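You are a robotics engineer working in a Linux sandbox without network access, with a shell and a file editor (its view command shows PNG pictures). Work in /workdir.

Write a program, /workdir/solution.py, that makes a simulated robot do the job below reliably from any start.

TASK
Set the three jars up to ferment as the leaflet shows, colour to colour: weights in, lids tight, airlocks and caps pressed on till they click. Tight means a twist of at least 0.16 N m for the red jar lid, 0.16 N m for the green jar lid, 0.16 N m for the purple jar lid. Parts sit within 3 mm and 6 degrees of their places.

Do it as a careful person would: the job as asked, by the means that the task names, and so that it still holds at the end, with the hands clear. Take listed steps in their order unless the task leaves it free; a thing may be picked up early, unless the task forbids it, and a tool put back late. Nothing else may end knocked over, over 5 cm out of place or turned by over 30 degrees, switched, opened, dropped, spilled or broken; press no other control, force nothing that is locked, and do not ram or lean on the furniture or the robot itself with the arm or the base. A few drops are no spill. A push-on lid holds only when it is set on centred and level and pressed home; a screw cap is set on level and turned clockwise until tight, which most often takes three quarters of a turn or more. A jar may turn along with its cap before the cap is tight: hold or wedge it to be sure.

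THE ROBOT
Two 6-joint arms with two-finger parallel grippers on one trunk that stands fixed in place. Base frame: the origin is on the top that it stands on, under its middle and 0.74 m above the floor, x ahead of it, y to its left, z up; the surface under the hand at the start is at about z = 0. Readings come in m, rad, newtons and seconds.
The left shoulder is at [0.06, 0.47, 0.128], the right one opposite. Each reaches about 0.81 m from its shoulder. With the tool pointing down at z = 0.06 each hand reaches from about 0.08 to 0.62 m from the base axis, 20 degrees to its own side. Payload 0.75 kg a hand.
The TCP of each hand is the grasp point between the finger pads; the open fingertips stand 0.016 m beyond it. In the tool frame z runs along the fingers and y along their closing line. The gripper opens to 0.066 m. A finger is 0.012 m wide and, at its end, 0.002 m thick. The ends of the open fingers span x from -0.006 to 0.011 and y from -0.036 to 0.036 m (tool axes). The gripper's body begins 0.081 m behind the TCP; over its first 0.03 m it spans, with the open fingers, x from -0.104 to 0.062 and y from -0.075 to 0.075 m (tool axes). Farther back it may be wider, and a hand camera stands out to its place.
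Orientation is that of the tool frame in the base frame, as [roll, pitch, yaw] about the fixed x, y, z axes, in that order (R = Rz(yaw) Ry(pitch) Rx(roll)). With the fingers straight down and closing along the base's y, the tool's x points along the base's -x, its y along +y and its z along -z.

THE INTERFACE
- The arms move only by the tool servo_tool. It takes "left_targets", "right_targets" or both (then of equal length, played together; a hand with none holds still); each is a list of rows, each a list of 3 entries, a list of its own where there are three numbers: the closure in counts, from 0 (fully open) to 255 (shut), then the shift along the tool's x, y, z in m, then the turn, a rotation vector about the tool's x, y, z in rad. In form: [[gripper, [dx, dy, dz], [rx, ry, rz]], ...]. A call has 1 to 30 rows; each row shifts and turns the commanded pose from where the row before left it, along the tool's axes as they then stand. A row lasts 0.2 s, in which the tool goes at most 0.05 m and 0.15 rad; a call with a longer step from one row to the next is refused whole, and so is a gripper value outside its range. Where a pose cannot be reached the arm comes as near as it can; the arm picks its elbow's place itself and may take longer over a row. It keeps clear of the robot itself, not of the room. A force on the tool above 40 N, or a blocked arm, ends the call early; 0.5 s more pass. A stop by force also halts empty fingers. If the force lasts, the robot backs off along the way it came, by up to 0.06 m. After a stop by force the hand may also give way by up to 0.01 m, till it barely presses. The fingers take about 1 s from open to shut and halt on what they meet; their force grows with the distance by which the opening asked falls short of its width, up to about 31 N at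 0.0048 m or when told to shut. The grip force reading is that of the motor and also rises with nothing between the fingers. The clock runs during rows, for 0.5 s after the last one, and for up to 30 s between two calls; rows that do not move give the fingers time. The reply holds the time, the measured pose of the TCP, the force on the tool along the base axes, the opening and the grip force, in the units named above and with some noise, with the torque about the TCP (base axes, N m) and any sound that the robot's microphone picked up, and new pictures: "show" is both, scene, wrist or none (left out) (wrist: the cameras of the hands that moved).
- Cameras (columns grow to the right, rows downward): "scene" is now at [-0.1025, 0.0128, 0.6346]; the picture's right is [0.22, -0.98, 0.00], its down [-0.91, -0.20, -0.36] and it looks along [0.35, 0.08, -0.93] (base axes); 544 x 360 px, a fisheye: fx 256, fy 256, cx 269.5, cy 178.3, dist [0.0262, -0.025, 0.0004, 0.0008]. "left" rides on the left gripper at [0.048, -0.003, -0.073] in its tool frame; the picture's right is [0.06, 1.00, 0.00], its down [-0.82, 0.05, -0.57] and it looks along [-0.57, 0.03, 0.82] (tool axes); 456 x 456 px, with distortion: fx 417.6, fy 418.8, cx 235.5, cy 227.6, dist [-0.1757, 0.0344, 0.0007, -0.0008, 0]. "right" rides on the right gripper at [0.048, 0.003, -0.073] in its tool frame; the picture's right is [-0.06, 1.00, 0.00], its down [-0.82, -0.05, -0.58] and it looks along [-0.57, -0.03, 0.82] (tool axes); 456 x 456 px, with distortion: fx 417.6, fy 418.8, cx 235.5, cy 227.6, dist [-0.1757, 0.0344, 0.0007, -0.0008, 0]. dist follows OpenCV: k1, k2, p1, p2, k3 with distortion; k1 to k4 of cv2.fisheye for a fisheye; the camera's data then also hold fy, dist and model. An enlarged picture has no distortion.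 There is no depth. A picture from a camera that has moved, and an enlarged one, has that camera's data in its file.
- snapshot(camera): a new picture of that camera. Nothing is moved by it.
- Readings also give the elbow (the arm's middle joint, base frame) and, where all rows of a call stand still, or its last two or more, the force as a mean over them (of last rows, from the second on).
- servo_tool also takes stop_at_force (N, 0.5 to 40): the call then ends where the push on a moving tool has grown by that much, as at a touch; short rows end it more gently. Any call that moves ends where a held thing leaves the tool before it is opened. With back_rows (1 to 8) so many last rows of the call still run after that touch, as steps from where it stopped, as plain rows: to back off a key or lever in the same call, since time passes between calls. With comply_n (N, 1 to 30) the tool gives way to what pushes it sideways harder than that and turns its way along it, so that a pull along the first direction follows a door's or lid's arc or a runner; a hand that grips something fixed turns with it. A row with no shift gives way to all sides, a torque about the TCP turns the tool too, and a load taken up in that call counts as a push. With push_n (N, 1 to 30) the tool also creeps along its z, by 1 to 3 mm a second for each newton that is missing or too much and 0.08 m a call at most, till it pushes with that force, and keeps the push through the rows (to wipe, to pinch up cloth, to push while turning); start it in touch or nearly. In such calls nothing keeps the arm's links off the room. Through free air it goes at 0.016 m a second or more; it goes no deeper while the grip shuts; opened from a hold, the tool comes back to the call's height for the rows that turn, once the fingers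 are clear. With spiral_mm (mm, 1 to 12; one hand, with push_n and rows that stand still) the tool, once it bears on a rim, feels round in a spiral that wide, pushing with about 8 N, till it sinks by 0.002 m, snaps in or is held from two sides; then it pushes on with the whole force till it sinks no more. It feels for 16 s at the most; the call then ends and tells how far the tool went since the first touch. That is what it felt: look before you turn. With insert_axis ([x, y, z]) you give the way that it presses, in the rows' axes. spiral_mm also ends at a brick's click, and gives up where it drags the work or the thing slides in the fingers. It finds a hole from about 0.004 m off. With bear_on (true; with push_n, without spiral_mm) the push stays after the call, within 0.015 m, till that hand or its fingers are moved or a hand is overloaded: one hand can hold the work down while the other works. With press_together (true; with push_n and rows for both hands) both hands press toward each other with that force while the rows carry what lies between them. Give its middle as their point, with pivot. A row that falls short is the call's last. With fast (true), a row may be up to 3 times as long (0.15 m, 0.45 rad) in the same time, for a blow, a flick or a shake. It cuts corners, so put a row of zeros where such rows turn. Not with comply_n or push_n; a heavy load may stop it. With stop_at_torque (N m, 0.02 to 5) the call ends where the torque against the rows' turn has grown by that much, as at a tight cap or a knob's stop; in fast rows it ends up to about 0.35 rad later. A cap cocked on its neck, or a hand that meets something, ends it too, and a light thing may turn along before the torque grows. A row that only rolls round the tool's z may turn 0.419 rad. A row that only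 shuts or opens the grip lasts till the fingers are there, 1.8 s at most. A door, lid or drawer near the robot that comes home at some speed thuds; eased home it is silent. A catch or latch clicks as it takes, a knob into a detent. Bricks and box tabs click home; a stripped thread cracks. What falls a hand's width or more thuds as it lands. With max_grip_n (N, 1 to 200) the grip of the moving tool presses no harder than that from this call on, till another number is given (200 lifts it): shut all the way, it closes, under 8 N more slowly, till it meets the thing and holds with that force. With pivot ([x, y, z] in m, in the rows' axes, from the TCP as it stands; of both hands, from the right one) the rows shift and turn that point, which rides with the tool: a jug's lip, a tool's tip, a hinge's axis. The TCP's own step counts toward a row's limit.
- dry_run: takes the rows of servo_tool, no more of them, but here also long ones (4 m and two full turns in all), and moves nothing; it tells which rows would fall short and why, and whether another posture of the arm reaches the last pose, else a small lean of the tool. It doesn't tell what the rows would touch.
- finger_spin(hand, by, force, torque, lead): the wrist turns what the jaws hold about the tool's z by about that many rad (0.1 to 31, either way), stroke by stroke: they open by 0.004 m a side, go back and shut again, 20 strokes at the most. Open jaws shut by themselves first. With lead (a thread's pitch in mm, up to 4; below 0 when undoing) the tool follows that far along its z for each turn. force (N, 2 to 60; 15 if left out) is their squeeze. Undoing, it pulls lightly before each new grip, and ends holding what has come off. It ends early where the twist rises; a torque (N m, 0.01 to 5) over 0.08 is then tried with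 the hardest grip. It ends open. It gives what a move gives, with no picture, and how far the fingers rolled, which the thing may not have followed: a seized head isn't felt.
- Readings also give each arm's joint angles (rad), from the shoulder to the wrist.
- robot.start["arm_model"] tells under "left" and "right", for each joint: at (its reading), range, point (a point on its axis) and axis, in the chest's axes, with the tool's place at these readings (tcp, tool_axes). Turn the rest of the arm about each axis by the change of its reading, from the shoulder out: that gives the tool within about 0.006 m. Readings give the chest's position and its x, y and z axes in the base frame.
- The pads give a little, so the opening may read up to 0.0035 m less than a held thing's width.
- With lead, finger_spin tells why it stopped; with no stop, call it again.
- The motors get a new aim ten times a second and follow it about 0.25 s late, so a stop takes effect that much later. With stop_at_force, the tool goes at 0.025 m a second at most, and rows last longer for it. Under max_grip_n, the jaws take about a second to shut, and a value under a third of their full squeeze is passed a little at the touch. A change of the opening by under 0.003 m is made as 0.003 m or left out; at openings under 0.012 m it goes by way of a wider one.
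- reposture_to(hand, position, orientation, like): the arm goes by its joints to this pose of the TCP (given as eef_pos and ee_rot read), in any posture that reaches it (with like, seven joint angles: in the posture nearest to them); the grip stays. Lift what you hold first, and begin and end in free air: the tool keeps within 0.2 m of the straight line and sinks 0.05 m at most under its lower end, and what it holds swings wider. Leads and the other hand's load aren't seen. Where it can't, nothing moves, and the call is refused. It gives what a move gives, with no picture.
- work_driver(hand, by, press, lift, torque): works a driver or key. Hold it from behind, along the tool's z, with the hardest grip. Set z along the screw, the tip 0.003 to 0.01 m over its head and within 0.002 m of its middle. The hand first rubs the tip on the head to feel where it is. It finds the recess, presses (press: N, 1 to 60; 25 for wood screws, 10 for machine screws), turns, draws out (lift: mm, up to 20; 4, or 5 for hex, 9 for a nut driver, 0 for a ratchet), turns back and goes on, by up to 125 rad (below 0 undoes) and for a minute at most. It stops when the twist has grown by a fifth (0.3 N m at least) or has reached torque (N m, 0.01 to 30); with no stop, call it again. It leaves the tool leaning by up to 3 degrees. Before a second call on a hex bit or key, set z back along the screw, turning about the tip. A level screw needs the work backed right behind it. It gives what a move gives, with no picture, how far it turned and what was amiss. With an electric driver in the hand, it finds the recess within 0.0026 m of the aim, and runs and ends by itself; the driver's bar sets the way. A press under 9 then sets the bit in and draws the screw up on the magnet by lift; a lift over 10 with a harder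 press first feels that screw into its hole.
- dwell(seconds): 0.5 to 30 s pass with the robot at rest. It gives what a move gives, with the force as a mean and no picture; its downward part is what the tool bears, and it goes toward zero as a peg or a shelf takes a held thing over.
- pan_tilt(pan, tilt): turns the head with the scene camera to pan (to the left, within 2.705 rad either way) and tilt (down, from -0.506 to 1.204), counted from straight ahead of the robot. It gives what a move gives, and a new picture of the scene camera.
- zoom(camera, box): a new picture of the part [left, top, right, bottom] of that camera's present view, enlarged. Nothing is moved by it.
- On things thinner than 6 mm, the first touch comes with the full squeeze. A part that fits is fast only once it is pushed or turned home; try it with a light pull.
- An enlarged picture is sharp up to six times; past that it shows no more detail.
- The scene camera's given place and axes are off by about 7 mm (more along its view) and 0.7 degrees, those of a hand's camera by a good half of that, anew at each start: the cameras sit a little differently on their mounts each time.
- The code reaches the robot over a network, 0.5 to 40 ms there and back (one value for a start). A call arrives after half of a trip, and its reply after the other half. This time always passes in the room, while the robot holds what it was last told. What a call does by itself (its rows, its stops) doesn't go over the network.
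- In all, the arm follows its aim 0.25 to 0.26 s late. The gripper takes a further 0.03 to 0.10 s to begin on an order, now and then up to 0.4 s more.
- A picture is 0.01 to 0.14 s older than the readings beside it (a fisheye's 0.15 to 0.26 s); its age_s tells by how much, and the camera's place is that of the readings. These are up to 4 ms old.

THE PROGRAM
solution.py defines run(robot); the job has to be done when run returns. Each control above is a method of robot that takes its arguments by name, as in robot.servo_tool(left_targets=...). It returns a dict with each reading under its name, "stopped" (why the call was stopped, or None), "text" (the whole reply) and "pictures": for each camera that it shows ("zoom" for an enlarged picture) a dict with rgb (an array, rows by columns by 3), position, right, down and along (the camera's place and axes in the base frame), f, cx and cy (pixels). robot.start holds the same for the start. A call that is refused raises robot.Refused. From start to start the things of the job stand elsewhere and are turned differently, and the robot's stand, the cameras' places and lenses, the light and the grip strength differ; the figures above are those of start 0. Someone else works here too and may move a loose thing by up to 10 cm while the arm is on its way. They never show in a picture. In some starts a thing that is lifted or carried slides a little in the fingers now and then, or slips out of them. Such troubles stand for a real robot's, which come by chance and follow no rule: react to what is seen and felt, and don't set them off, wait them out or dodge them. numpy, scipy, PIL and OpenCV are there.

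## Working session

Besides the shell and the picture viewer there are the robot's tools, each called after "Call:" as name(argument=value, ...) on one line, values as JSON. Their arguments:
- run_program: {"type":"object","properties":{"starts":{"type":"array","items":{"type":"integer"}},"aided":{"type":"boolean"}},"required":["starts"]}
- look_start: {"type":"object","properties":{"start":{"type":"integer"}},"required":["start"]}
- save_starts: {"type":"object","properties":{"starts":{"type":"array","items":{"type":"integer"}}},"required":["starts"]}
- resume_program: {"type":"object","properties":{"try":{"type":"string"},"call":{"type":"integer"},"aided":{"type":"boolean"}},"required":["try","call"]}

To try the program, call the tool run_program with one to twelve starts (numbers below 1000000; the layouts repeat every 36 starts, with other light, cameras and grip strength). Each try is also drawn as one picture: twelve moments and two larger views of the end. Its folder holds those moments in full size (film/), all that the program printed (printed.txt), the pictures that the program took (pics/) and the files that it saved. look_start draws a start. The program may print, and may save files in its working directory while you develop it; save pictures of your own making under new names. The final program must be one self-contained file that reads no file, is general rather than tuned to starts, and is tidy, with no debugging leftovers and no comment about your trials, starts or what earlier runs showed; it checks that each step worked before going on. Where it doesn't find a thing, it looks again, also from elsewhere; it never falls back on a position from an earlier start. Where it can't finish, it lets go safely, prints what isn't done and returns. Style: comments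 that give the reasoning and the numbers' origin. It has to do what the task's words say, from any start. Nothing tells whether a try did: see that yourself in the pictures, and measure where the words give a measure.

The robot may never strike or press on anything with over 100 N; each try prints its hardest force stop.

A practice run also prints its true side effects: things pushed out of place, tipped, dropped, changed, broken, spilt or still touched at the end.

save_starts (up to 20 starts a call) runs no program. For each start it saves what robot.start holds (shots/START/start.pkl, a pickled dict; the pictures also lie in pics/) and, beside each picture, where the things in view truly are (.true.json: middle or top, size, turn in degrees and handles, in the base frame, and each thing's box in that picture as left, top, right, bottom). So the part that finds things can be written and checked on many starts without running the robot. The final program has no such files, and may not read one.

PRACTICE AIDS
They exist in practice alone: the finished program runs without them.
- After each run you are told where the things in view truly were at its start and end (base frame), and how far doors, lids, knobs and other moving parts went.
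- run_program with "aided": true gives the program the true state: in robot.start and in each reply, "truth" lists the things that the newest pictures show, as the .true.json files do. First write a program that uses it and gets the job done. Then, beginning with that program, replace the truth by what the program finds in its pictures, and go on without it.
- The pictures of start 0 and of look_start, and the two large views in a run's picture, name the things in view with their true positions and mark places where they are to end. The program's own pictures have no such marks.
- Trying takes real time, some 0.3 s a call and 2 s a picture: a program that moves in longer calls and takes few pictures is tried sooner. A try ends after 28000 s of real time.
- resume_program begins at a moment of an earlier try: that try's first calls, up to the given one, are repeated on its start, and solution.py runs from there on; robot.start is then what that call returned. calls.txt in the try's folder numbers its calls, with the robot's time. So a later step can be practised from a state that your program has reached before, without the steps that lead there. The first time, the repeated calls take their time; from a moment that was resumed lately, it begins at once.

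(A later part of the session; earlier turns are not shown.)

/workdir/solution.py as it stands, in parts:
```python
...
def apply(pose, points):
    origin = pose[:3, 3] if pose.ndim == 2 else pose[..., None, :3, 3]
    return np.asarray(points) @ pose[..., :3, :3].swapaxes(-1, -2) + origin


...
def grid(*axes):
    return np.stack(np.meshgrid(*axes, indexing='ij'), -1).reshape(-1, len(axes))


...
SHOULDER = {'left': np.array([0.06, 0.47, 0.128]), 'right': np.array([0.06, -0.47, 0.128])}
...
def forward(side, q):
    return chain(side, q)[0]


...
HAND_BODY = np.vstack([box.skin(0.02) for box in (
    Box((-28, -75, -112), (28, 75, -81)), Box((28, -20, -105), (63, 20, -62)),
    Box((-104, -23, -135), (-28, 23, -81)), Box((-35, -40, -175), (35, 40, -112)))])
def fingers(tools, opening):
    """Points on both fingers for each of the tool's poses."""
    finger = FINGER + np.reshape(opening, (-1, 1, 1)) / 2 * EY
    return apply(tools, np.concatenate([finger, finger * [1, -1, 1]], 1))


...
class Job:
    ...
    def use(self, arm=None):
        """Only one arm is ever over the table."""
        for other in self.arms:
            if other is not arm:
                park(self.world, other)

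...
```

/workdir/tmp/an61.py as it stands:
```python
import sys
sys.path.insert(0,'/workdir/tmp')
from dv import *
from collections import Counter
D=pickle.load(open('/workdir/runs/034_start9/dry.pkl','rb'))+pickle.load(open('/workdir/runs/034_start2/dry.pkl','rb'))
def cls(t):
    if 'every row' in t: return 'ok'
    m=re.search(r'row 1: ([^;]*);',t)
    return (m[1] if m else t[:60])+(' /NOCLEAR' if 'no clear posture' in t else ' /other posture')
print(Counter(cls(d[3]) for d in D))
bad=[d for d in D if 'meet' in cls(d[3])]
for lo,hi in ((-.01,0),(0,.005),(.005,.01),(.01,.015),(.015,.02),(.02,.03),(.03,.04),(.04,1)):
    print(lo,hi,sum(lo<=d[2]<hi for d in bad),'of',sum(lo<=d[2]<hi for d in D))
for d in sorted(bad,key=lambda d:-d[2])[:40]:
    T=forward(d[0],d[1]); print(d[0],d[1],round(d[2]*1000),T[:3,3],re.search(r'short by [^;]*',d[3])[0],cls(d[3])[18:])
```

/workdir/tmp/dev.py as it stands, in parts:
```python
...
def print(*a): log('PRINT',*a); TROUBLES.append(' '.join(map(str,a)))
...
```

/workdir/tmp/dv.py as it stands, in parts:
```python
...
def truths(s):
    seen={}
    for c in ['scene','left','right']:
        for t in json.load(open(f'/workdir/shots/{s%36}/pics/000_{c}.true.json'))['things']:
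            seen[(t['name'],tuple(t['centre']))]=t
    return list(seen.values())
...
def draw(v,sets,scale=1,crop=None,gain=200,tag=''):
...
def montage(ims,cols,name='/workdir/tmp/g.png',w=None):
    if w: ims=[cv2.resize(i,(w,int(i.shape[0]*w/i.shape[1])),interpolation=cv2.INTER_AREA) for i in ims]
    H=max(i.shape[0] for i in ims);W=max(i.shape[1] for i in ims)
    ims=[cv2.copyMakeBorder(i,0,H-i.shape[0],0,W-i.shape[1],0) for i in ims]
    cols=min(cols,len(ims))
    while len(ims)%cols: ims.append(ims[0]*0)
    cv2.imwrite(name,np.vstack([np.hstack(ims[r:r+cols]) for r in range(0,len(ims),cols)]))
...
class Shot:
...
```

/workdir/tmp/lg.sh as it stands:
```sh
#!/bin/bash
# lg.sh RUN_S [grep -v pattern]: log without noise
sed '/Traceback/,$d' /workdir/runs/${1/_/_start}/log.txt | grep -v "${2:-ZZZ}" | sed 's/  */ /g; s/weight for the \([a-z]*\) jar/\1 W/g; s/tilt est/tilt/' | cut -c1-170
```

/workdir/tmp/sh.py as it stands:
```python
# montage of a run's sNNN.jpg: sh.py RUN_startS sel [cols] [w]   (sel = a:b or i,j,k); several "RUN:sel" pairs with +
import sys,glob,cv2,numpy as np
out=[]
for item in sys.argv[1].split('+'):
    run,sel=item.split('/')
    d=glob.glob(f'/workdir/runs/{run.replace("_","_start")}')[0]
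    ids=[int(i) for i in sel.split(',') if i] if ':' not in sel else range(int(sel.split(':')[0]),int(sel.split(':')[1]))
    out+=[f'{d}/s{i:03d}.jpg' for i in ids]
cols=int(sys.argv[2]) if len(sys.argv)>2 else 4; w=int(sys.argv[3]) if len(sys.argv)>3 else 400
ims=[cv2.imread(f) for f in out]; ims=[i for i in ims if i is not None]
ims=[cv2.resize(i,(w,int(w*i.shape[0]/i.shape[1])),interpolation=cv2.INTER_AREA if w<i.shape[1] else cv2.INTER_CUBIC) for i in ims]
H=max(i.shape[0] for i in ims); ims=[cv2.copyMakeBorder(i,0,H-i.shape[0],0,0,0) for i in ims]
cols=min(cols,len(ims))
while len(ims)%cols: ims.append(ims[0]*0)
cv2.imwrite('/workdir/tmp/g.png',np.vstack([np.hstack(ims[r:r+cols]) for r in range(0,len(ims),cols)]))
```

View /workdir/tmp/g.png

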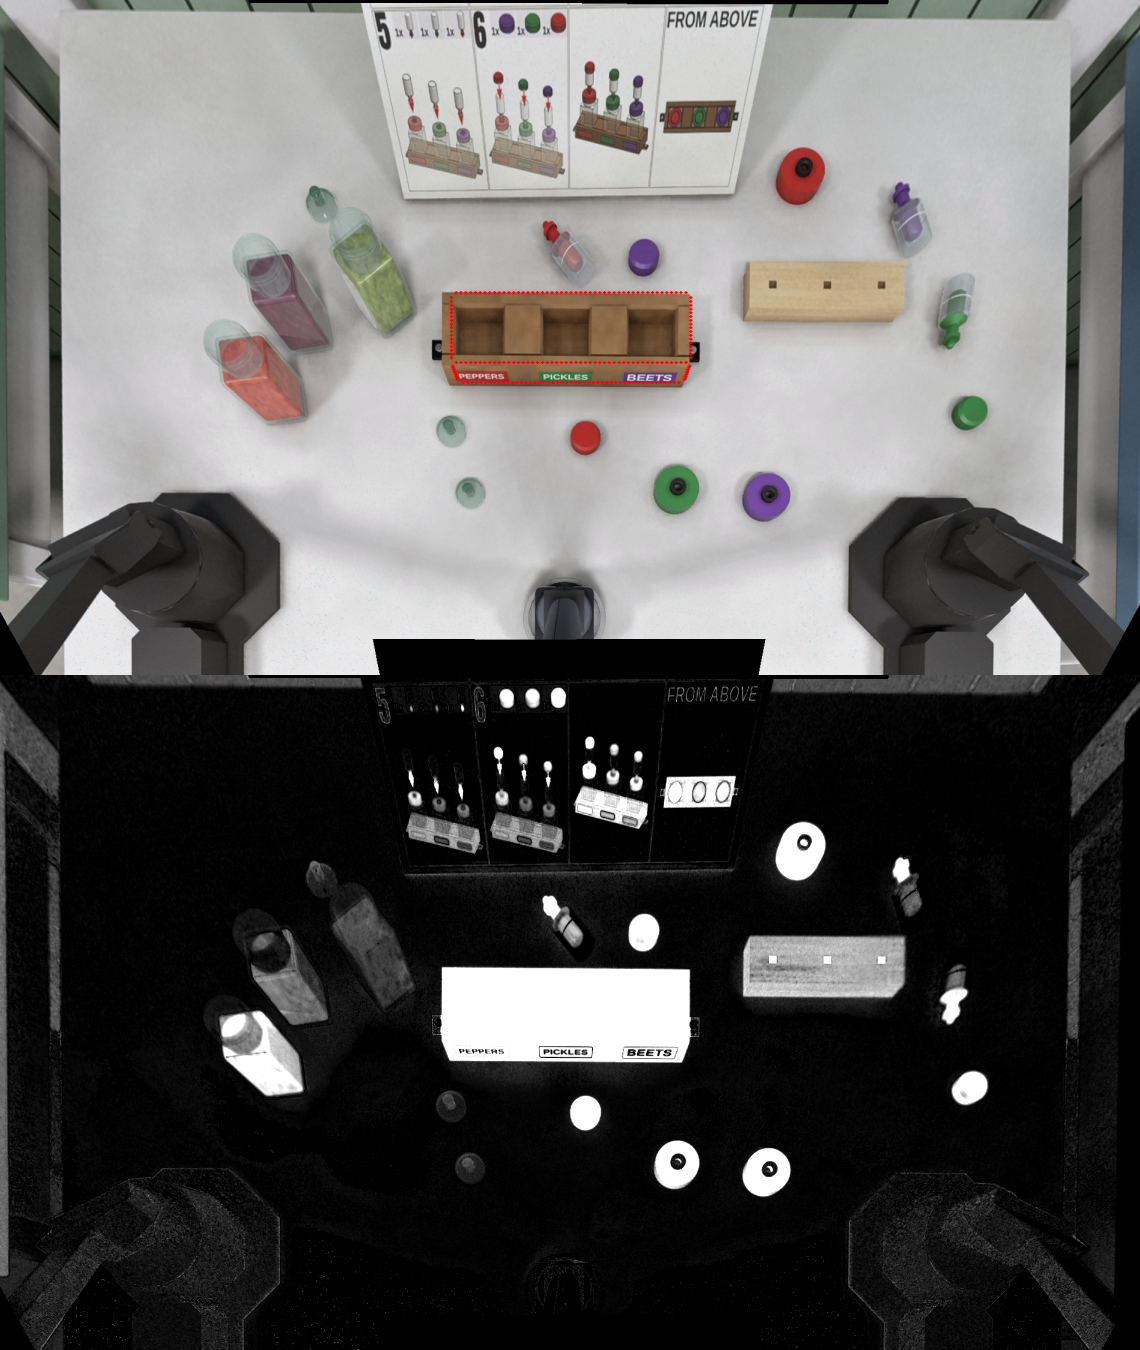

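```bash
cd /workdir && for s in 3 8 10; do echo "=== $s"; tmp/lg.sh 035_$s | grep -E "PRINT|HELD BACK|detour|REFUSED|calibrated" | cut -c1-190 | head -30; done
```

```text
=== 3
[38 74] calibrated left [4. 5. 3. 3. 3. 8. 2. 4. 2. 4. 2. 5.] err [ 0.2 -0.3 1.6 -1.1 0.8 -2.8 -0. -0.4 -0.4 -0.1] [-2.3 6.4 -2.5 0.8 -1.6 1.1] mount [ 4.1 -0.9 -9.1]
[66 144] calibrated right [4. 3. 7. 1. 3. 2. 3. 4. 2. 3. 2. 2.] err [ 0. -1. 0.4 0.6 0.4 4.6 0. 0.1 0.3 0.2] [-1.7 3.9 -1. -0.9 1. -0.3] mount [-3.2 -2.5 6.1]
[378 658] detour green lid to [460. 280. 10.]
[529 943] detour green airlock to [ 500. -400. 16.]
[638 1099] detour purple airlock to [220. 60. 16.]
[701 1207] detour red cap to [220. 0. 7.]
[761 1310] PRINT green cap: there is no way to take the green cap
[762 1316] HELD BACK right [-45.2 -5.4 2.8 -3.8 31.2 -27.5] [ -58.5 -110.9 238.7 64.5 209.5 139.4]
[776 1330] PRINT green cap: there is no way to take the green cap
[790 1350] PRINT green cap: there is no way to take the green cap
[804 1370] PRINT green cap: there is no way to take the green cap
[818 1390] PRINT green cap: there is no way to take the green cap
[832 1409] PRINT green cap: there is no way to take the green cap
[846 1429] PRINT green cap: there is no way to take the green cap
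[883 1483] PRINT Not done: green cap
=== 8
[38 76] calibrated left [ 4. 3. 9. 4. 2. inf 2. 1. 2. 2. 3. 3.] err [-1. 0.4 0.4 2.4 -2.4 -0.9 -0. -0. -0.1 0.1] [-25.7 -5.8 2.3 -0.5 -1. 1. ] mount [-2.9 -1.3 0.9]
[65 141] calibrated right [ 1. 7. 3. 4. 6. 3. 2. inf 4. 4. 3. 3.] err [ 0.6 0.3 -1.3 -2.8 2. -4. -0. 0.3 0.1 -0.2] [-16.6 -3.8 -0.6 -0.1 -2.1 0.8] mount [-1.4 1.5 5. ]
[80 184] detour green airlock to [ 240. -260. 16.]
[331 520] detour red lid to [160. -20. 10.]
[493 914] PRINT green lid: the green lid is nowhere to be seen
[571 1153] PRINT green lid: the green lid is nowhere to be seen
[648 1390] PRINT green lid: the green lid is nowhere to be seen
[724 1614] PRINT green lid: the green lid is nowhere to be seen
[800 1843] PRINT green lid: the green lid is nowhere to be seen
[879 2088] PRINT green lid: the green lid is nowhere to be seen
[958 2330] PRINT green lid: the green lid is nowhere to be seen
[1185 2704] PRINT Not done: green lid, green airlock, green cap
=== 10
[38 73] calibrated left [3. 5. 3. 4. 2. 4. 2. 7. 3. 2. 5. 4.] err [-0.2 0.1 -0.7 -1. -0.3 -2.8 -0. 0.1 0.3 0. ] [-6.5 10.7 -0.3 -1.5 1.2 1.8] mount [-2.3 1. 4.1]
[65 139] calibrated right [2. 8. 3. 4. 3. 3. 1. 3. 1. 2. 3. 4.] err [-1.1 0.3 -0.3 1.2 0.3 -3.5 -0. 0.1 0.2 0.2] [-12.6 8.7 1.4 -0.3 0.3 2.2] mount [-3. 3.5 10.8]
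[308 494] detour red lid to [160. -20. 10.]
[385 652] detour green lid to [200. 0. 10.]
[588 1027] detour red airlock to [220. 0. 16.]
[669 1195] detour green cap to [200. 0. 7.]
[691 1245] PRINT purple airlock: there is no way to take the purple airlock
[706 1273] PRINT purple airlock: there is no way to take the purple airlock
[721 1305] PRINT purple airlock: there is no way to take the purple airlock
[736 1335] PRINT purple airlock: there is no way to take the purple airlock
[751 1366] PRINT purple airlock: there is no way to take the purple airlock
[766 1397] PRINT purple airlock: there is no way to take the purple airlock
[781 1427] PRINT purple airlock: there is no way to take the purple airlock
[791 1444] detour red cap to [120. -20. 7.]
[880 1584] PRINT Not done: purple airlock, purple cap
```

```bash
cd /workdir && for s in 2 9 0 4 6 34; do echo "=== $s"; tmp/lg.sh 035_$s | grep -E "PRINT|HELD BACK|REFUSED|SUMMARY" | cut -c1-190 | head -30; done
```

```text
=== 2
[129 253] PRINT green jar: the left arm was stopped: stopped in row 15 (left hand): the force on the tool passed its limit at 40 N (the readings are from after the stop);
[154 289] PRINT green jar: no clear way for the left arm
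[178 322] PRINT green jar: no clear way for the left arm
[178 322] PRINT no clear way for the left arm
[178 322] PRINT no clear way for the left arm
[178 322] PRINT no clear way for the left arm
[178 322] PRINT no clear way for the left arm
[895 1460] PRINT All three jars are set up.
[903 1460] SUMMARY calls 903 pics 300 cpu 146 MB 324 troubles 7 | All three jars are set up. | 
=== 9
[120 243] PRINT green jar: the green jar is not where it was
[832 1380] PRINT All three jars are set up.
[840 1380] SUMMARY calls 840 pics 272 cpu 143 MB 327 troubles 1 | All three jars are set up. | 
=== 0
[858 1376] PRINT All three jars are set up.
[866 1376] SUMMARY calls 866 pics 267 cpu 146 MB 326 troubles 0 | All three jars are set up. | 
=== 4
[68 149] PRINT red airlock: the red airlock is not where it was
[207 402] PRINT red airlock: the red airlock needs another hold
[820 1389] PRINT All three jars are set up.
[828 1389] SUMMARY calls 828 pics 266 cpu 149 MB 385 troubles 2 | All three jars are set up. | 
=== 6
[835 1361] PRINT All three jars are set up.
[843 1361] SUMMARY calls 843 pics 263 cpu 136 MB 326 troubles 0 | All three jars are set up. | 
=== 34
[69 152] PRINT red airlock: the red airlock is not where it was
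[603 1042] PRINT red airlock: the red airlock is not where it was
[827 1391] PRINT All three jars are set up.
[835 1391] SUMMARY calls 835 pics 267 cpu 152 MB 326 troubles 2 | All three jars are set up. | 
```

```bash
cd /workdir && tmp/lg.sh 035_8 | grep -n -E "green lid|green jar lid" | cut -c1-220 | head -30; echo; tmp/lg.sh 035_2 | awk '/^\[(11[0-9]|1[2-9][0-9]|20[0-9]) /' | cut -c1-200
```

```text
4: BAD green lid (0.00) no pose true [ 128.6 -365.9 11. ]
62:[68 155] scan green lid None no pose in view: True s1
65:[70 158] scan green lid None no pose in view: True s2
108: BAD green lid (0.00) no pose true [ 128.6 -365.9 11. ]
153: BAD green lid (0.00) no pose true [ 128.6 -365.9 11. ]
198: BAD green lid (0.00) no pose true [ 128.6 -365.9 11. ]
240: BAD green lid (0.00) no pose true [ 128.6 -365.9 11. ]
290: BAD green lid (0.00) no pose true [ 128.6 -365.9 11. ]
335: BAD green lid (0.00) no pose true [ 128.6 -365.9 11. ]
379: BAD green lid (0.00) no pose true [ 128.6 -365.9 11. ]
494:[420 697] ======== fit green lid (state 420) cpu 79
498: BAD green lid (0.00) no pose true [ 128.6 -365.9 11. ]
501:[431 708] scan green lid None no pose in view: True s58
504:[433 714] scan green lid None no pose in view: True s59
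507:[435 719] scan green lid None no pose in view: True s60
511:[438 730] scan green lid None no pose in view: True s61
515:[441 742] scan green lid None no pose in view: True s62
519:[444 751] scan green lid None no pose in view: True s63
522:[446 756] scan green lid None no pose in view: True s64
525:[448 759] scan green lid None no pose in view: True s65
530:[452 775] scan green lid None no pose in view: True s66
535:[456 790] scan green lid None no pose in view: True s67
539:[459 800] scan green lid None no pose in view: True s68
542:[461 805] scan green lid None no pose in view: True s69
546:[464 816] scan green lid None no pose in view: True s70
549:[466 819] scan green lid None no pose in view: True s71
553:[469 832] scan green lid None no pose in view: True s72
557:[472 845] scan green lid None no pose in view: True s73
560:[474 850] scan green lid None no pose in view: True s74
564:[477 861] scan green lid None no pose in view: True s75

[110 225] reply: ["right joints allow a turn about the tool's z of: [2.269, -3.665]"]
[111 226] reply: ["right joints allow a turn about the tool's z of: [2.269, -3.665]"]
[111 226] confirm purple jar True [-3. 1.9 6. ] [0.1 0.6] at [ 344.4 -208.9 65. ] true-est [-0. -1. 0.] tilt 0 true 0 turned 0 s9
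[111 226] ======== fit green jar (state 111) cpu 29
[112 229] reply: ["right joints allow a turn about the tool's z of: [2.967, -2.967]"]
[120 229] changed: jar of beets [ 344.4 -209.9 65. ] tilt 0 from [179.6 -25.7 55. ]
[120 229] survey 0.2s 15 of 15 
[120 229] pick green jar left tilt 36 open 66 h 63 cost 1.2 cpu 30
[121 235] reply: ["left joints allow a turn about the tool's z of: [1.396, -4.538]"]
[122 236] reply: ["left joints allow a turn about the tool's z of: [1.396, -4.538]"]
[122 236] sight green jar chg [ 3.5 1. -2.1] at [553.7 219.2 52.9] true-est [-0.7 0.7 2.1] tilt 0 true 0 s10
[123 238] reply: ["left joints allow a turn about the tool's z of: [1.571, -4.363]"]
[124 241] reply: ["left joints allow a turn about the tool's z of: [1.571, -4.363]"]
[125 242] reply: ["left joints allow a turn about the tool's z of: [1.571, -4.363]"]
[126 244] reply: ["left joints allow a turn about the tool's z of: [1.571, -4.363]"]
[127 244] reply: ["left joints allow a turn about the tool's z of: [1.571, -4.363]"]
[127 244] hold green jar w=55.7 sc 0.67 chg [ 1.2 0. -0.6] [-0. -0.1 -1. ] at [554.4 225.6 59.7] true-est [-1.4 1.2 2.3] tilt 1 true 1 s11
[128 249] reply: ["left joints allow a turn about the tool's z of: [2.094, -3.84]"]
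[129 253] reply: ["left joints allow a turn about the tool's z of: [2.443, -3.665]", 'stopped in row 15 (left hand): the force on the tool passed its limit at 40 N (the r
[129 253] PRINT green jar: the left arm was stopped: stopped in row 15 (left hand): the force on the tool passed its limit at 40 N (the readings are from after the stop);
[131 260] reply: ["left joints allow a turn about the tool's z of: [4.887, -1.047]"]
[132 260] reply: ["left joints allow a turn about the tool's z of: [4.887, -1.047]"]
[132 260] hold green jar w=55.7 sc 0.70 chg [ 0.7 0.3 -0.7] [0.7 0. 1.5] at [498.6 240.2 71.3] true-est [-0.7 -0.3 1.7] tilt 1 true 0 s12
[133 262] reply: ["left joints allow a turn about the tool's z of: [4.887, -1.047]"]
[134 262] reply: ["left joints allow a turn about the tool's z of: [4.887, -1.047]"]
[135 263] reply: ["left joints allow a turn about the tool's z of: [4.887, -1.047]"]
[136 265] reply: ["left joints allow a turn about the tool's z of: [4.887, -1.047]"]
[136 265] lower to -2.0 off [-0.5 0.5 -1. ] [ 0.1 0. -0.3] F [ 0. -0. 3.] Tz 0.18 w 55.7
[136 265] let go green jar off [-0.5 0.5 -1. ] [ 0.1 0. -0.3] F [ 0. -0. 3.] Tz 0.18 w 55.7
[137 266] reply: ["left joints allow a turn about the tool's z of: [4.887, -1.047]"]
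[138 269] reply: ["left joints allow a turn about the tool's z of: [4.887, -1.047]"]
[139 273] reply: ["left joints allow a turn about the tool's z of: [2.967, -2.967]"]
[147 273] changed: jar of pickles [499. 239.9 55. ] tilt 0 from [552.9 219.8 55. ]
[147 273] survey 0.2s 15 of 15 
[147 273] pick green jar left tilt -36 open 66 h 64 cost 1.9 cpu 32
[148 280] reply: ["left joints allow a turn about the tool's z of: [1.745, -4.189]"]
[149 280] reply: ["left joints allow a turn about the tool's z of: [1.745, -4.189]"]
[149 280] sight green jar chg [ 0.8 -0.4 -2. ] at [500.8 239.6 53. ] true-est [-1.8 0.3 2. ] tilt 0 true 0 s13
[150 282] reply: ["left joints allow a turn about the tool's z of: [1.745, -4.189]"]
[151 285] reply: ["left joints allow a turn about the tool's z of: [1.92, -4.189]"]
[152 287] reply: ["left joints allow a turn about the tool's z of: [1.92, -4.189]"]
[153 288] reply: ["left joints allow a turn about the tool's z of: [1.745, -4.189]"]
[154 289] reply: ["left joints allow a turn about the tool's z of: [1.745, -4.189]"]
[154 289] hold green jar w=55.7 sc 0.67 chg [-0.4 0.1 -1.2] [-0.2 -0.9 0.5] at [498.7 237.8 63.8] true-est [-0.8 0.1 2.2] tilt 2 true 0 s14
[154 289] PRINT green jar: no clear way for the left arm
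[155 291] reply: ["left joints allow a turn about the tool's z of: [1.745, -4.189]"]
[156 291] reply: ["left joints allow a turn about the tool's z of: [1.745, -4.189]"]
[156 291] hold green jar w=55.7 sc 0.72 chg [ 0.3 -0.1 0.6] [-0.1 2.7 0.1] at [500.7 240.9 74.5] true-est [-1.7 0. 2.5] tilt 3 true 1 s15
[157 293] reply: ["left joints allow a turn about the tool's z of: [1.745, -4.189]"]
[158 294] reply: ["left joints allow a turn about the tool's z of: [1.745, -4.189]"]
[159 295] reply: ["left joints allow a turn about the tool's z of: [1.745, -4.189]"]
[159 295] lower to -2.0 off [ 0.1 0.9 -2.3] [0.5 0. 0.2] F [ 1. -3. 7.] Tz 0.22 w 55.7
[159 295] let go green jar off [ 0.1 0.9 -2.3] [0.5 0. 0.2] F [ 1. -3. 7.] Tz 0.22 w 55.7
[160 296] reply: ["left joints allow a turn about the tool's z of: [1.745, -4.189]"]
[161 299] reply: ["left joints allow a turn about the tool's z of: [1.745, -4.189]"]
[162 304] reply: ["left joints allow a turn about the tool's z of: [2.967, -2.967]"]
[170 304] survey 0.2s 15 of 15 
[170 304] pick green jar left tilt 48 open 66 h 64 cost 2.4 cpu 35
[171 312] reply: ["left joints allow a turn about the tool's z of: [5.061, -0.873]"]
[172 312] reply: ["left joints allow a turn about the tool's z of: [5.061, -0.873]"]
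[172 312] sight green jar chg [-0.1 -0.6 -1.3] at [499.9 239.4 53.7] true-est [-1. 0.4 1.3] tilt 0 true 0 s16
[173 314] reply: ["left joints allow a turn about the tool's z of: [5.061, -1.047]"]
[174 315] reply: ["left joints allow a turn about the tool's z of: [5.061, -1.047]"]
[175 318] reply: ["left joints allow a turn about the tool's z of: [5.061, -0.873]"]
[176 320] reply: ["left joints allow a turn about the tool's z of: [5.061, -0.873]"]
[177 321] reply: ["left joints allow a turn about the tool's z of: [5.061, -0.873]"]
[178 322] reply: ["left joints allow a turn about the tool's z of: [5.061, -0.873]"]
[178 322] hold green jar w=55.7 sc 0.86 chg [-1. 0.1 -0.9] [ 0.5 1.1 -0. ] at [497.7 240. 63.4] true-est [-0.7 -0.2 1.6] tilt 1 true 0 s17
[178 322] PRINT green jar: no clear way for the left arm
[178 322] PRINT no clear way for the left arm
[178 322] PRINT no clear way for the left arm
[178 322] PRINT no clear way for the left arm
[178 322] PRINT no clear way for the left arm
[178 322] let go green jar F [ 3. -2. -10.] Tz -0.05 w 55.7
[179 326] reply: ["left joints allow a turn about the tool's z of: [5.061, -0.873]"]
[180 328] reply: ["left joints allow a turn about the tool's z of: [5.061, -1.047]"]
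[181 333] reply: ["left joints allow a turn about the tool's z of: [2.967, -2.967]"]
[189 333] changed: jar of pickles [496. 236.9 55. ] tilt 0 from [499. 239.9 55. ]
[189 333] survey 1.3s 15 of 15 
[189 333] pick green jar left tilt 36 open 66 h 63 cost 1.4 cpu 41
[190 340] reply: ["left joints allow a turn about the tool's z of: [1.047, -4.887]"]
[191 341] reply: ["left joints allow a turn about the tool's z of: [1.047, -4.887]"]
[191 341] sight green jar chg [ 1.7 1.6 -1.3] at [496.9 236.5 53.7] true-est [-0.9 0.4 1.3] tilt 0 true 0 s18
[192 343] reply: ["left joints allow a turn about the tool's z of: [1.047, -4.887]"]
[193 344] reply: ["left joints allow a turn about the tool's z of: [1.047, -4.887]"]
[194 347] reply: ["left joints allow a turn about the tool's z of: [1.047, -4.887]"]
[195 348] reply: ["left joints allow a turn about the tool's z of: [1.047, -4.887]"]
[196 350] reply: ["left joints allow a turn about the tool's z of: [1.047, -4.887]"]
[197 350] reply: ["left joints allow a turn about the tool's z of: [1.047, -4.887]"]
[197 350] hold green jar w=55.7 sc 0.74 chg [ 0.3 0.2 -0.6] [ 0.5 -0.1 1.2] at [496.6 237.4 62.5] true-est [-0.6 0.4 1.5] tilt 1 true 0 s19
[198 357] reply: ["left joints allow a turn about the tool's z of: [2.269, -3.665]"]
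[199 358] reply: ["left joints allow a turn about the tool's z of: [2.269, -3.665]"]
[199 358] hold green jar w=55.7 sc 0.72 chg [-0.1 -0.7 0.2] [ 0.1 -0. -0.2] at [ 342.1 -103.2 96.6] true-est [-0.6 0.3 0.4] tilt 1 true 1 s20
[200 359] reply: ["left joints allow a turn about the tool's z of: [2.269, -3.665]"]
[201 360] reply: ["left joints allow a turn about the tool's z of: [2.269, -3.665]"]
[202 361] reply: ["left joints allow a turn about the tool's z of: [2.269, -3.665]"]
[203 362] reply: ["left joints allow a turn about the tool's z of: [2.269, -3.665]"]
[203 362] hold green jar w=55.7 sc 0.73 chg [ 0.1 0. -0.1] [ 0. -0.1 -0.1] at [ 344.1 -104.7 100.4] true-est [-0.6 -0.2 0.6] tilt 0 true 1 s21
[203 362] lined up [0. 0. 0.]
[204 363] reply: ["left joints allow a turn about the tool's z of: [2.269, -3.665]"]
[205 364] reply: ["left joints allow a turn about the tool's z of: [2.269, -3.665]"]
[206 365] reply: ["left joints allow a turn about the tool's z of: [2.269, -3.665]"]
[207 366] reply: ["left joints allow a turn about the tool's z of: [2.269, -3.665]"]
[207 366] lower to 20.2 off [ 0.3 -1.4 21.5] [-0.2 -0. -0.1] F [-2. 8. 2.] Tz -0.14 w 55.7
[208 368] reply: ["left joints allow a turn about the tool's z of: [2.269, -3.665]"]
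[208 368] lower to 12.5 off [ 0.4 -1.7 21. ] [-0.6 0.2 -0.1] F [ 8. -7. 12.] Tz -0.56 w 55.7
[209 370] reply: ["left joints allow a turn about the tool's z of: [2.269, -3.665]"]
[209 370] lower to 32.0 off [ 0.8 -0.9 31.7] [-0. -0.4 -0.1] F [ 2. -1. -12.] Tz 0.08 w 55.7
```

```bash
cd /workdir && tmp/lg.sh 035_10 | grep -E "purple airlock" | cut -c1-220 | head -12; echo; tmp/lg.sh 035_3 | grep -E "green cap|green airlock cap" | cut -c1-220 | head; python - <<'E'
exec(open('/workdir/tmp/dv.py').read())
ims=[]
for r in ('035_3','035_8','035_10'):
    s=Shot(r,0); ims.append(draw(s.view,[],0.5,tag=r)[60:520])
montage(ims,1)
E
```

```text
 BAD purple airlock (0.00) no pose true [405.7 54.7 16. ]
[73 169] scan purple airlock None no pose in view: True s3
[76 180] scan purple airlock None no pose in view: True s4
[78 187] scan purple airlock None no pose in view: True s5
[80 191] scan purple airlock None no pose in view: True s6
 BAD purple airlock (0.00) no pose true [405.7 54.7 16. ]
 BAD purple airlock (0.00) no pose true [405.7 54.7 16. ]
 BAD purple airlock (0.00) no pose true [405.7 54.7 16. ]
 BAD purple airlock (0.00) no pose true [405.7 54.7 16. ]
 BAD purple airlock (0.00) no pose true [405.7 54.7 16. ]
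 BAD purple airlock (0.00) no pose true [405.7 54.7 16. ]
 BAD purple airlock (0.00) no pose true [405.7 54.7 16. ]

[748 1296] ======== fit green cap (state 748) cpu 138
[761 1310] sight green cap chg [ 1.5 -0.5 2.3] at [ 86.3 -344.4 9.4] true-est [-1.4 -0.7 -2.4] tilt 0 true 0 s100
[761 1310] PRINT green cap: there is no way to take the green cap
[776 1330] sight green cap chg [-0.6 0.4 0.9] at [ 85.7 -344. 7.9] true-est [-0.8 -1.1 -0.9] tilt 0 true 0 s102
[776 1330] PRINT green cap: there is no way to take the green cap
[790 1350] sight green cap chg [ 0.4 -0.1 1.8] at [ 86.1 -344.1 8.8] true-est [-1.2 -1. -1.8] tilt 0 true 0 s104
[790 1350] PRINT green cap: there is no way to take the green cap
[804 1370] sight green cap chg [-0.1 0.1 1.3] at [ 86. -344. 8.3] true-est [-1.1 -1.1 -1.3] tilt 0 true 0 s106
[804 1370] PRINT green cap: there is no way to take the green cap
[818 1390] sight green cap chg [-0. 0.1 1.7] at [ 86. -343.8 8.8] true-est [-1.1 -1.2 -1.8] tilt 0 true 0 s108
```

View /workdir/tmp/g.png

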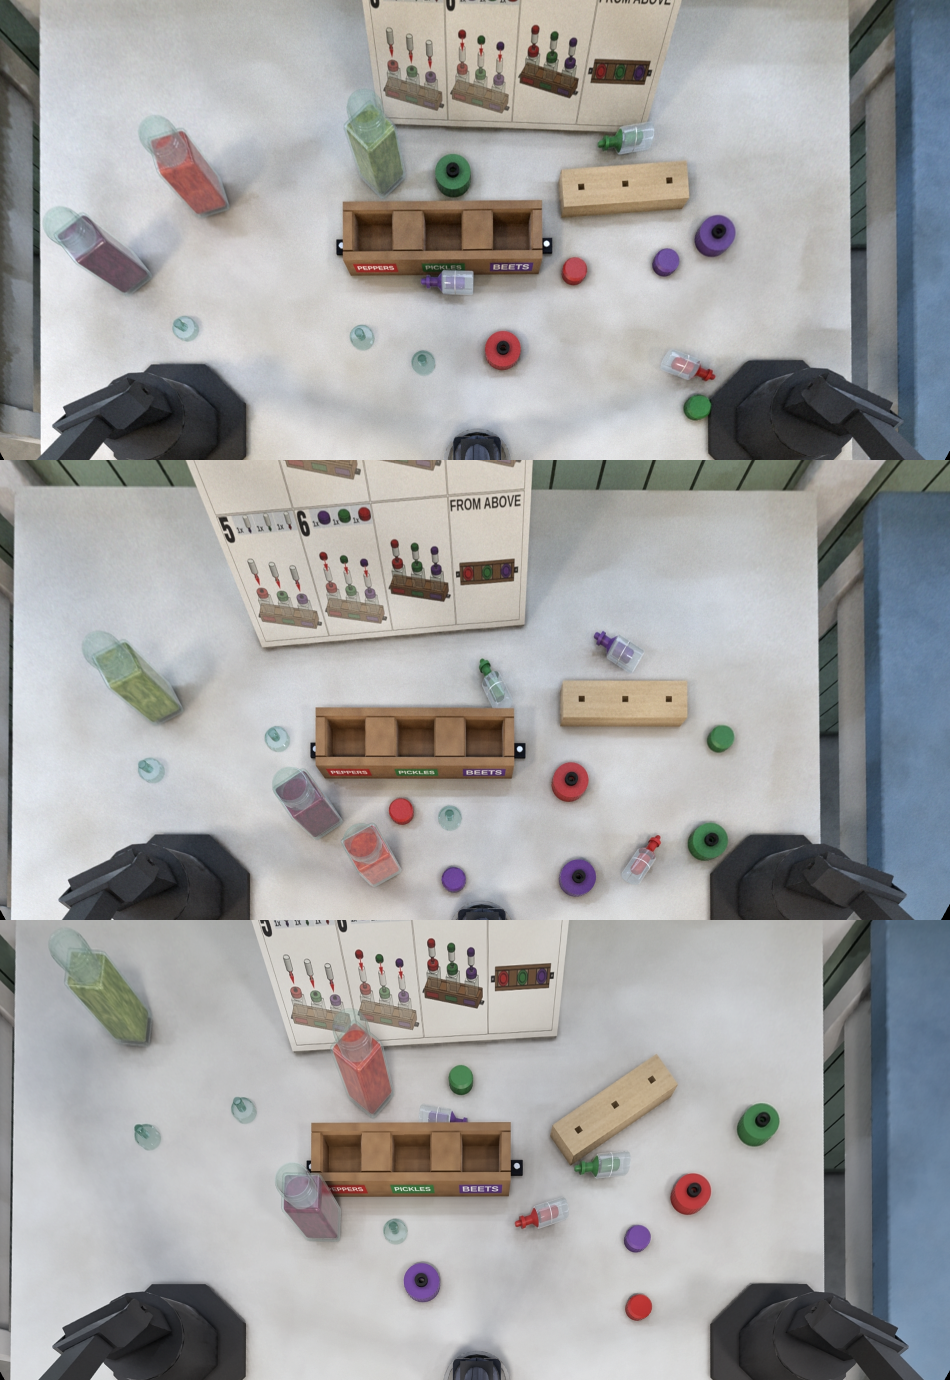

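```bash
cd /workdir && python tmp/sh.py 035_10/1,2,3,4,5,6 3 456; cat tmp/an62.py | head -60; tmp/lg.sh 035_10 | sed -n 55,85p | grep -v reply | cut -c1-200
```

```text
exec(open('/workdir/tmp/an61.py').read().split("print(Counter")[0])
S=[d for d in D if not('meet' in d[3] and 'no clear' not in d[3]) and ('meet' in d[3] or 'every row' in d[3])]
y=np.array(['meet' in d[3] for d in S])
P=[];
for d in S:
    T=forward(d[0],d[1]); pts=np.vstack([fingers(T[None],0.066)[0],apply(T,HAND_BODY)]); P.append(pts-SHOULDER[d[0]]*[1,1,0])
P=np.array(P); own=np.hypot(P[...,0],P[...,1]).min(1)<0.16
for prof in (((105,0),(105,60),(70,80),(70,170)),((125,0),(125,88),(84,88),(84,172)),((124,0),(124,80),(84,105),(84,170)),((122,0),(122,90),(82,100),(82,168))):
    c=Lathe(*prof).distance(P[own].reshape(-1,3)).reshape(own.sum(),-1).min(1)*1000
    print(prof,np.sort(c[y[own]])[-8:],[(c[~y[own]]<t).sum() for t in (0,3,6)])
[65 139] calibrated right [2. 8. 3. 4. 3. 3. 1. 3. 1. 2. 3. 4.] err [-1.1 0.3 -0.3 1.2 0.3 -3.5 -0. 0.1 0.2 0.2] [-12.6 8.7 1.4 -0.3 0.3 2.2] mount [-3. 3.5 10.8]
[70 156] sight green airlock chg [-0.8 -1.4 -0.3] at [ 332.8 -183.6 15.7] true-est [ 0.7 -0.1 0.3] tilt 90 true 90 block:2 s2
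[73 169] scan purple airlock None no pose in view: True s3
[76 180] scan purple airlock None no pose in view: True s4
[78 187] scan purple airlock None no pose in view: True s5
[80 191] scan purple airlock None no pose in view: True s6
[80 191] ======== fit purple jar (state 80) cpu 24
[89 200] survey 1.2s 15 of 16 s7 
 BAD purple airlock (0.00) no pose true [405.7 54.7 16. ]
[89 200] pick purple jar left tilt 12 open 66 h 62 cost 0.5 cpu 26
```

View /workdir/tmp/g.png

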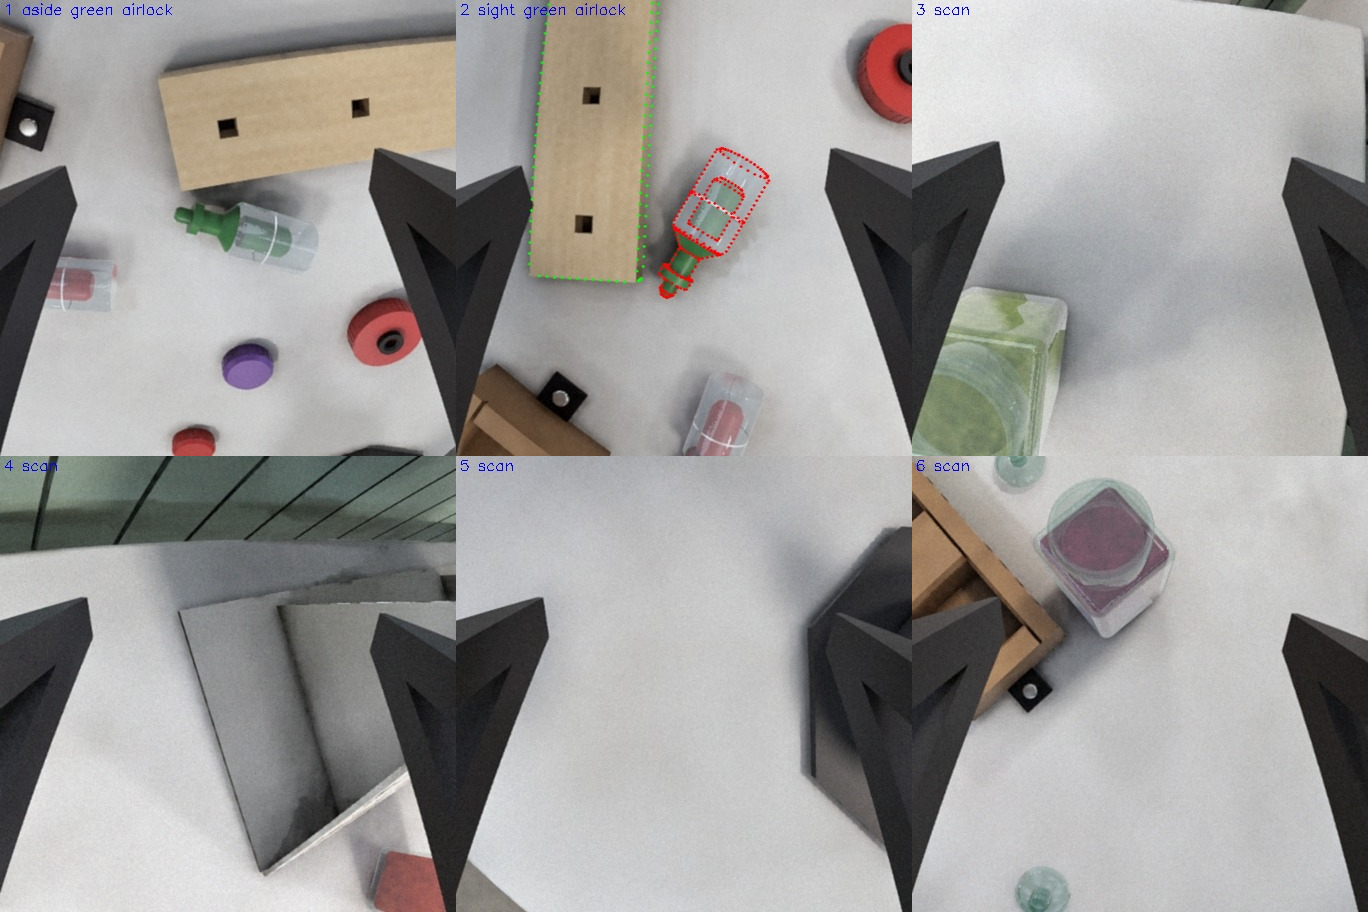

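```bash
cd /workdir && cat tmp/an61.py | head -30; cat > tmp/an71.py <<'E'
exec(open('/workdir/tmp/dv.py').read())
import collections
P=collections.defaultdict(list)
for s in range(36):
    for t in truths(s): P[t['name'].split()[-1] if 'jar of' not in t['name'] else 'jar'].append((s,*t['centre']))
for k,v in P.items():
    v=np.array(v); d=np.hypot(v[:,1]-0.06,np.abs(v[:,2])-0.47)
    print(k,len(v),'x',v[:,1].min(),v[:,1].max(),'y',v[:,2].min(),v[:,2].max(),'near foot',[(int(v[i,0]),round(d[i]*1000)) for i in np.argsort(d)[:5]],'max r',np.hypot(v[:,1],v[:,2]).max().round(3))
E
python tmp/an71.py; grep -h "green cap" runs/03[02]_start3/log.txt | cut -c1-150 | head -8;  grep -h "green lid" runs/03[02]_start8/log.txt | cut -c1-150 | head -8
```

```text
import sys
sys.path.insert(0,'/workdir/tmp')
from dv import *
from collections import Counter
D=pickle.load(open('/workdir/runs/034_start9/dry.pkl','rb'))+pickle.load(open('/workdir/runs/034_start2/dry.pkl','rb'))
def cls(t):
    if 'every row' in t: return 'ok'
    m=re.search(r'row 1: ([^;]*);',t)
    return (m[1] if m else t[:60])+(' /NOCLEAR' if 'no clear posture' in t else ' /other posture')
print(Counter(cls(d[3]) for d in D))
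bad=[d for d in D if 'meet' in cls(d[3])]
for lo,hi in ((-.01,0),(0,.005),(.005,.01),(.01,.015),(.015,.02),(.02,.03),(.03,.04),(.04,1)):
    print(lo,hi,sum(lo<=d[2]<hi for d in bad),'of',sum(lo<=d[2]<hi for d in D))
for d in sorted(bad,key=lambda d:-d[2])[:40]:
    T=forward(d[0],d[1]); print(d[0],d[1],round(d[2]*1000),T[:3,3],re.search(r'short by [^;]*',d[3])[0],cls(d[3])[18:])
jar 108 x 0.033 0.588 y -0.022 0.594 near foot [(29, 146), (30, 153), (27, 156), (11, 163), (6, 178)] max r 0.796
weight 108 x 0.033 0.619 y -0.081 0.572 near foot [(32, 137), (31, 139), (1, 148), (34, 153), (28, 159)] max r 0.791
lid 107 x 0.028 0.569 y -0.565 0.173 near foot [(8, 143), (2, 152), (4, 157), (32, 163), (9, 165)] max r 0.691
airlock 108 x 0.053 0.514 y -0.59 0.164 near foot [(23, 142), (19, 158), (3, 164), (19, 164), (18, 180)] max r 0.685
cap 108 x 0.015 0.576 y -0.519 0.221 near foot [(3, 125), (7, 153), (34, 159), (1, 166), (4, 178)] max r 0.658
block 32 x 0.36 0.489 y -0.425 -0.182 near foot [(28, 310), (12, 355), (2, 363), (15, 366), (16, 366)] max r 0.598
leaflet 5 x 0.578 0.649 y -0.132 0.123 near foot [(18, 623), (23, 651), (14, 678), (25, 720), (24, 745)] max r 0.649grep: runs/03[02]_start3/log.txt: No such file or directory
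grep: runs/03[02]_start8/log.txt: No such file or directory
```

```bash
cd /workdir && cat > tmp/an72.py <<'E'
exec(open('/workdir/tmp/an61.py').read().split("print(Counter")[0])
import matplotlib; matplotlib.use('Agg'); import matplotlib.pyplot as plt
S=[d for d in D if not('meet' in d[3] and 'no clear' not in d[3]) and ('meet' in d[3] or 'every row' in d[3])]
y=np.array(['meet' in d[3] for d in S]); print(len(S),y.sum())
fig,ax=plt.subplots(1,2,figsize=(14,7))
F=[];B=[]
for d in S:
    T=forward(d[0],d[1]); o=SHOULDER[d[0]]*[1,1,0]; F.append(fingers(T[None],0.066)[0]-o); B.append(apply(T,HAND_BODY)-o)
F=np.array(F);B=np.array(B)
for a,P in zip(ax,(F,B)):
    r=np.hypot(P[...,0],P[...,1])*1000; z=P[...,2]*1000
    a.plot(r[~y].ravel(),z[~y].ravel(),'g.',ms=2); a.set_xlim(0,170); a.set_ylim(0,260); a.grid()
plt.savefig('/workdir/tmp/g.png',dpi=80)
print(D[0][3]); print([d[3] for d in S if 'meet' in d[3]][0])
E
python tmp/an72.py; ls tmp/*.py | tr '\n' ' '; cat runs/034_start9/solution.py | tail -50
```

```text
tmp/an1.py tmp/an10.py tmp/an11.py tmp/an12.py tmp/an13.py tmp/an14.py tmp/an15.py tmp/an16.py tmp/an17.py tmp/an18.py tmp/an19.py tmp/an2.py tmp/an20.py tmp/an21.py tmp/an22.py tmp/an23.py tmp/an24.py tmp/an25.py tmp/an26.py tmp/an3.py tmp/an30.py tmp/an31.py tmp/an32.py tmp/an33.py tmp/an34.py tmp/an35.py tmp/an36.py tmp/an37.py tmp/an38.py tmp/an4.py tmp/an40.py tmp/an41.py tmp/an42.py tmp/an43.py tmp/an44.py tmp/an5.py tmp/an50.py tmp/an51.py tmp/an6.py tmp/an60.py tmp/an61.py tmp/an62.py tmp/an63.py tmp/an64.py tmp/an65.py tmp/an66.py tmp/an7.py tmp/an70.py tmp/an71.py tmp/an72.py tmp/an8.py tmp/an9.py tmp/common.py tmp/common2.py tmp/dev.py tmp/dev_common.py tmp/dev_job.py tmp/dv.py tmp/e70.py tmp/e71.py tmp/ed.py tmp/exp.py tmp/exp1.py tmp/exp2.py tmp/exp20.py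 tmp/exp3.py tmp/exp4.py tmp/exp5.py tmp/exp6.py tmp/exp7.py tmp/exp8.py tmp/exp9.py tmp/fake.py tmp/grid.py tmp/sh.py tmp/smoke.py tmp/stats.py tmp/stats2.py tmp/survey_run.py 
    def work(self):
        self.prepare()
        for part in self.loose():
            self.persist(part, self.get_to_know)
        for kind in KINDS:
            for part in self.loose():
                self.persist(part, self.make_room, 3)
            for part in filter(self.is_due, self.turn_order(kind)):
                self.persist(part, self.fit, 7)
                if part.kind is JAR and part.pose is None:
                    raise Trouble(f'the {part} is missing, and the arms might knock it over')


def run(robot):
    job = Job(robot)
    try:
        job.work()
    except Trouble as trouble:
        print(trouble)
        job.recover()
    try:
        job.use()
    except Trouble as trouble:
        print(trouble)
    print('Not done: ' + ', '.join(map(str, job.loose())) if job.loose() else 'All three jars are set up.')


import pickle
def run(robot):
    world=World(); out=[]
    arms=[Arm(robot,s) for s in SHOULDER]
    for a in arms:
        a.anchor(); a.follow(swing(a,a.q,parking(a))[1:],0.035)
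    def dry(a,goal):
        row=inverse(forward(a.side,a.command))@goal
        try: r=robot.dry_run(**{a.side+'_targets':[[0,row[:3,3].tolist(),rotvec(row).tolist()]]}); return r['text']
        except robot.Refused as e: return 'REF '+str(e)
    rng=np.random.default_rng(int(robot.start['left_eef_pos'][1]*1e5)%1000)
    for a in arms:
        n=400000
        q=rng.uniform(JOINT_LOW-SLACK,JOINT_HIGH+SLACK,(n,6)); q[:,3]*=0.5
        T=forward(a.side,q); p=T[:,:3,3]
        ok=(p[:,0]>0)&(p[:,0]<0.6)&(np.abs(p[:,1])<0.66)&(p[:,2]>0.005)&(p[:,2]<0.36)&(T[:,2,2]<-0.35)&(np.abs(backward(a.side,T)-q).max(1)<1e-3)
        q,T=q[ok][:12000],T[ok][:12000]
        c=np.concatenate([world.clearance(a,q[i:i+1000],0.066,table=0.05) for i in range(0,len(q),1000)])
        idx=np.r_[np.flatnonzero((c>-0.01)&(c<0.04))[:330],np.flatnonzero((c>=0.04)&((q[:,2]>2.3)|(q[:,4]>1.7)))[:200],np.flatnonzero(c>=0.04)[-40:]]
        for i in idx: out.append((a.side,q[i],c[i],dry(a,T[i])))
        pickle.dump(out,open('dry.pkl','wb'))
    print(len(out))Traceback (most recent call last):
  File "/workdir/tmp/an72.py", line 2, in <module>
    import matplotlib; matplotlib.use('Agg'); import matplotlib.pyplot as plt
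    ^^^^^^^^^^^^^^^^^
ModuleNotFoundError: No module named 'matplotlib'
```

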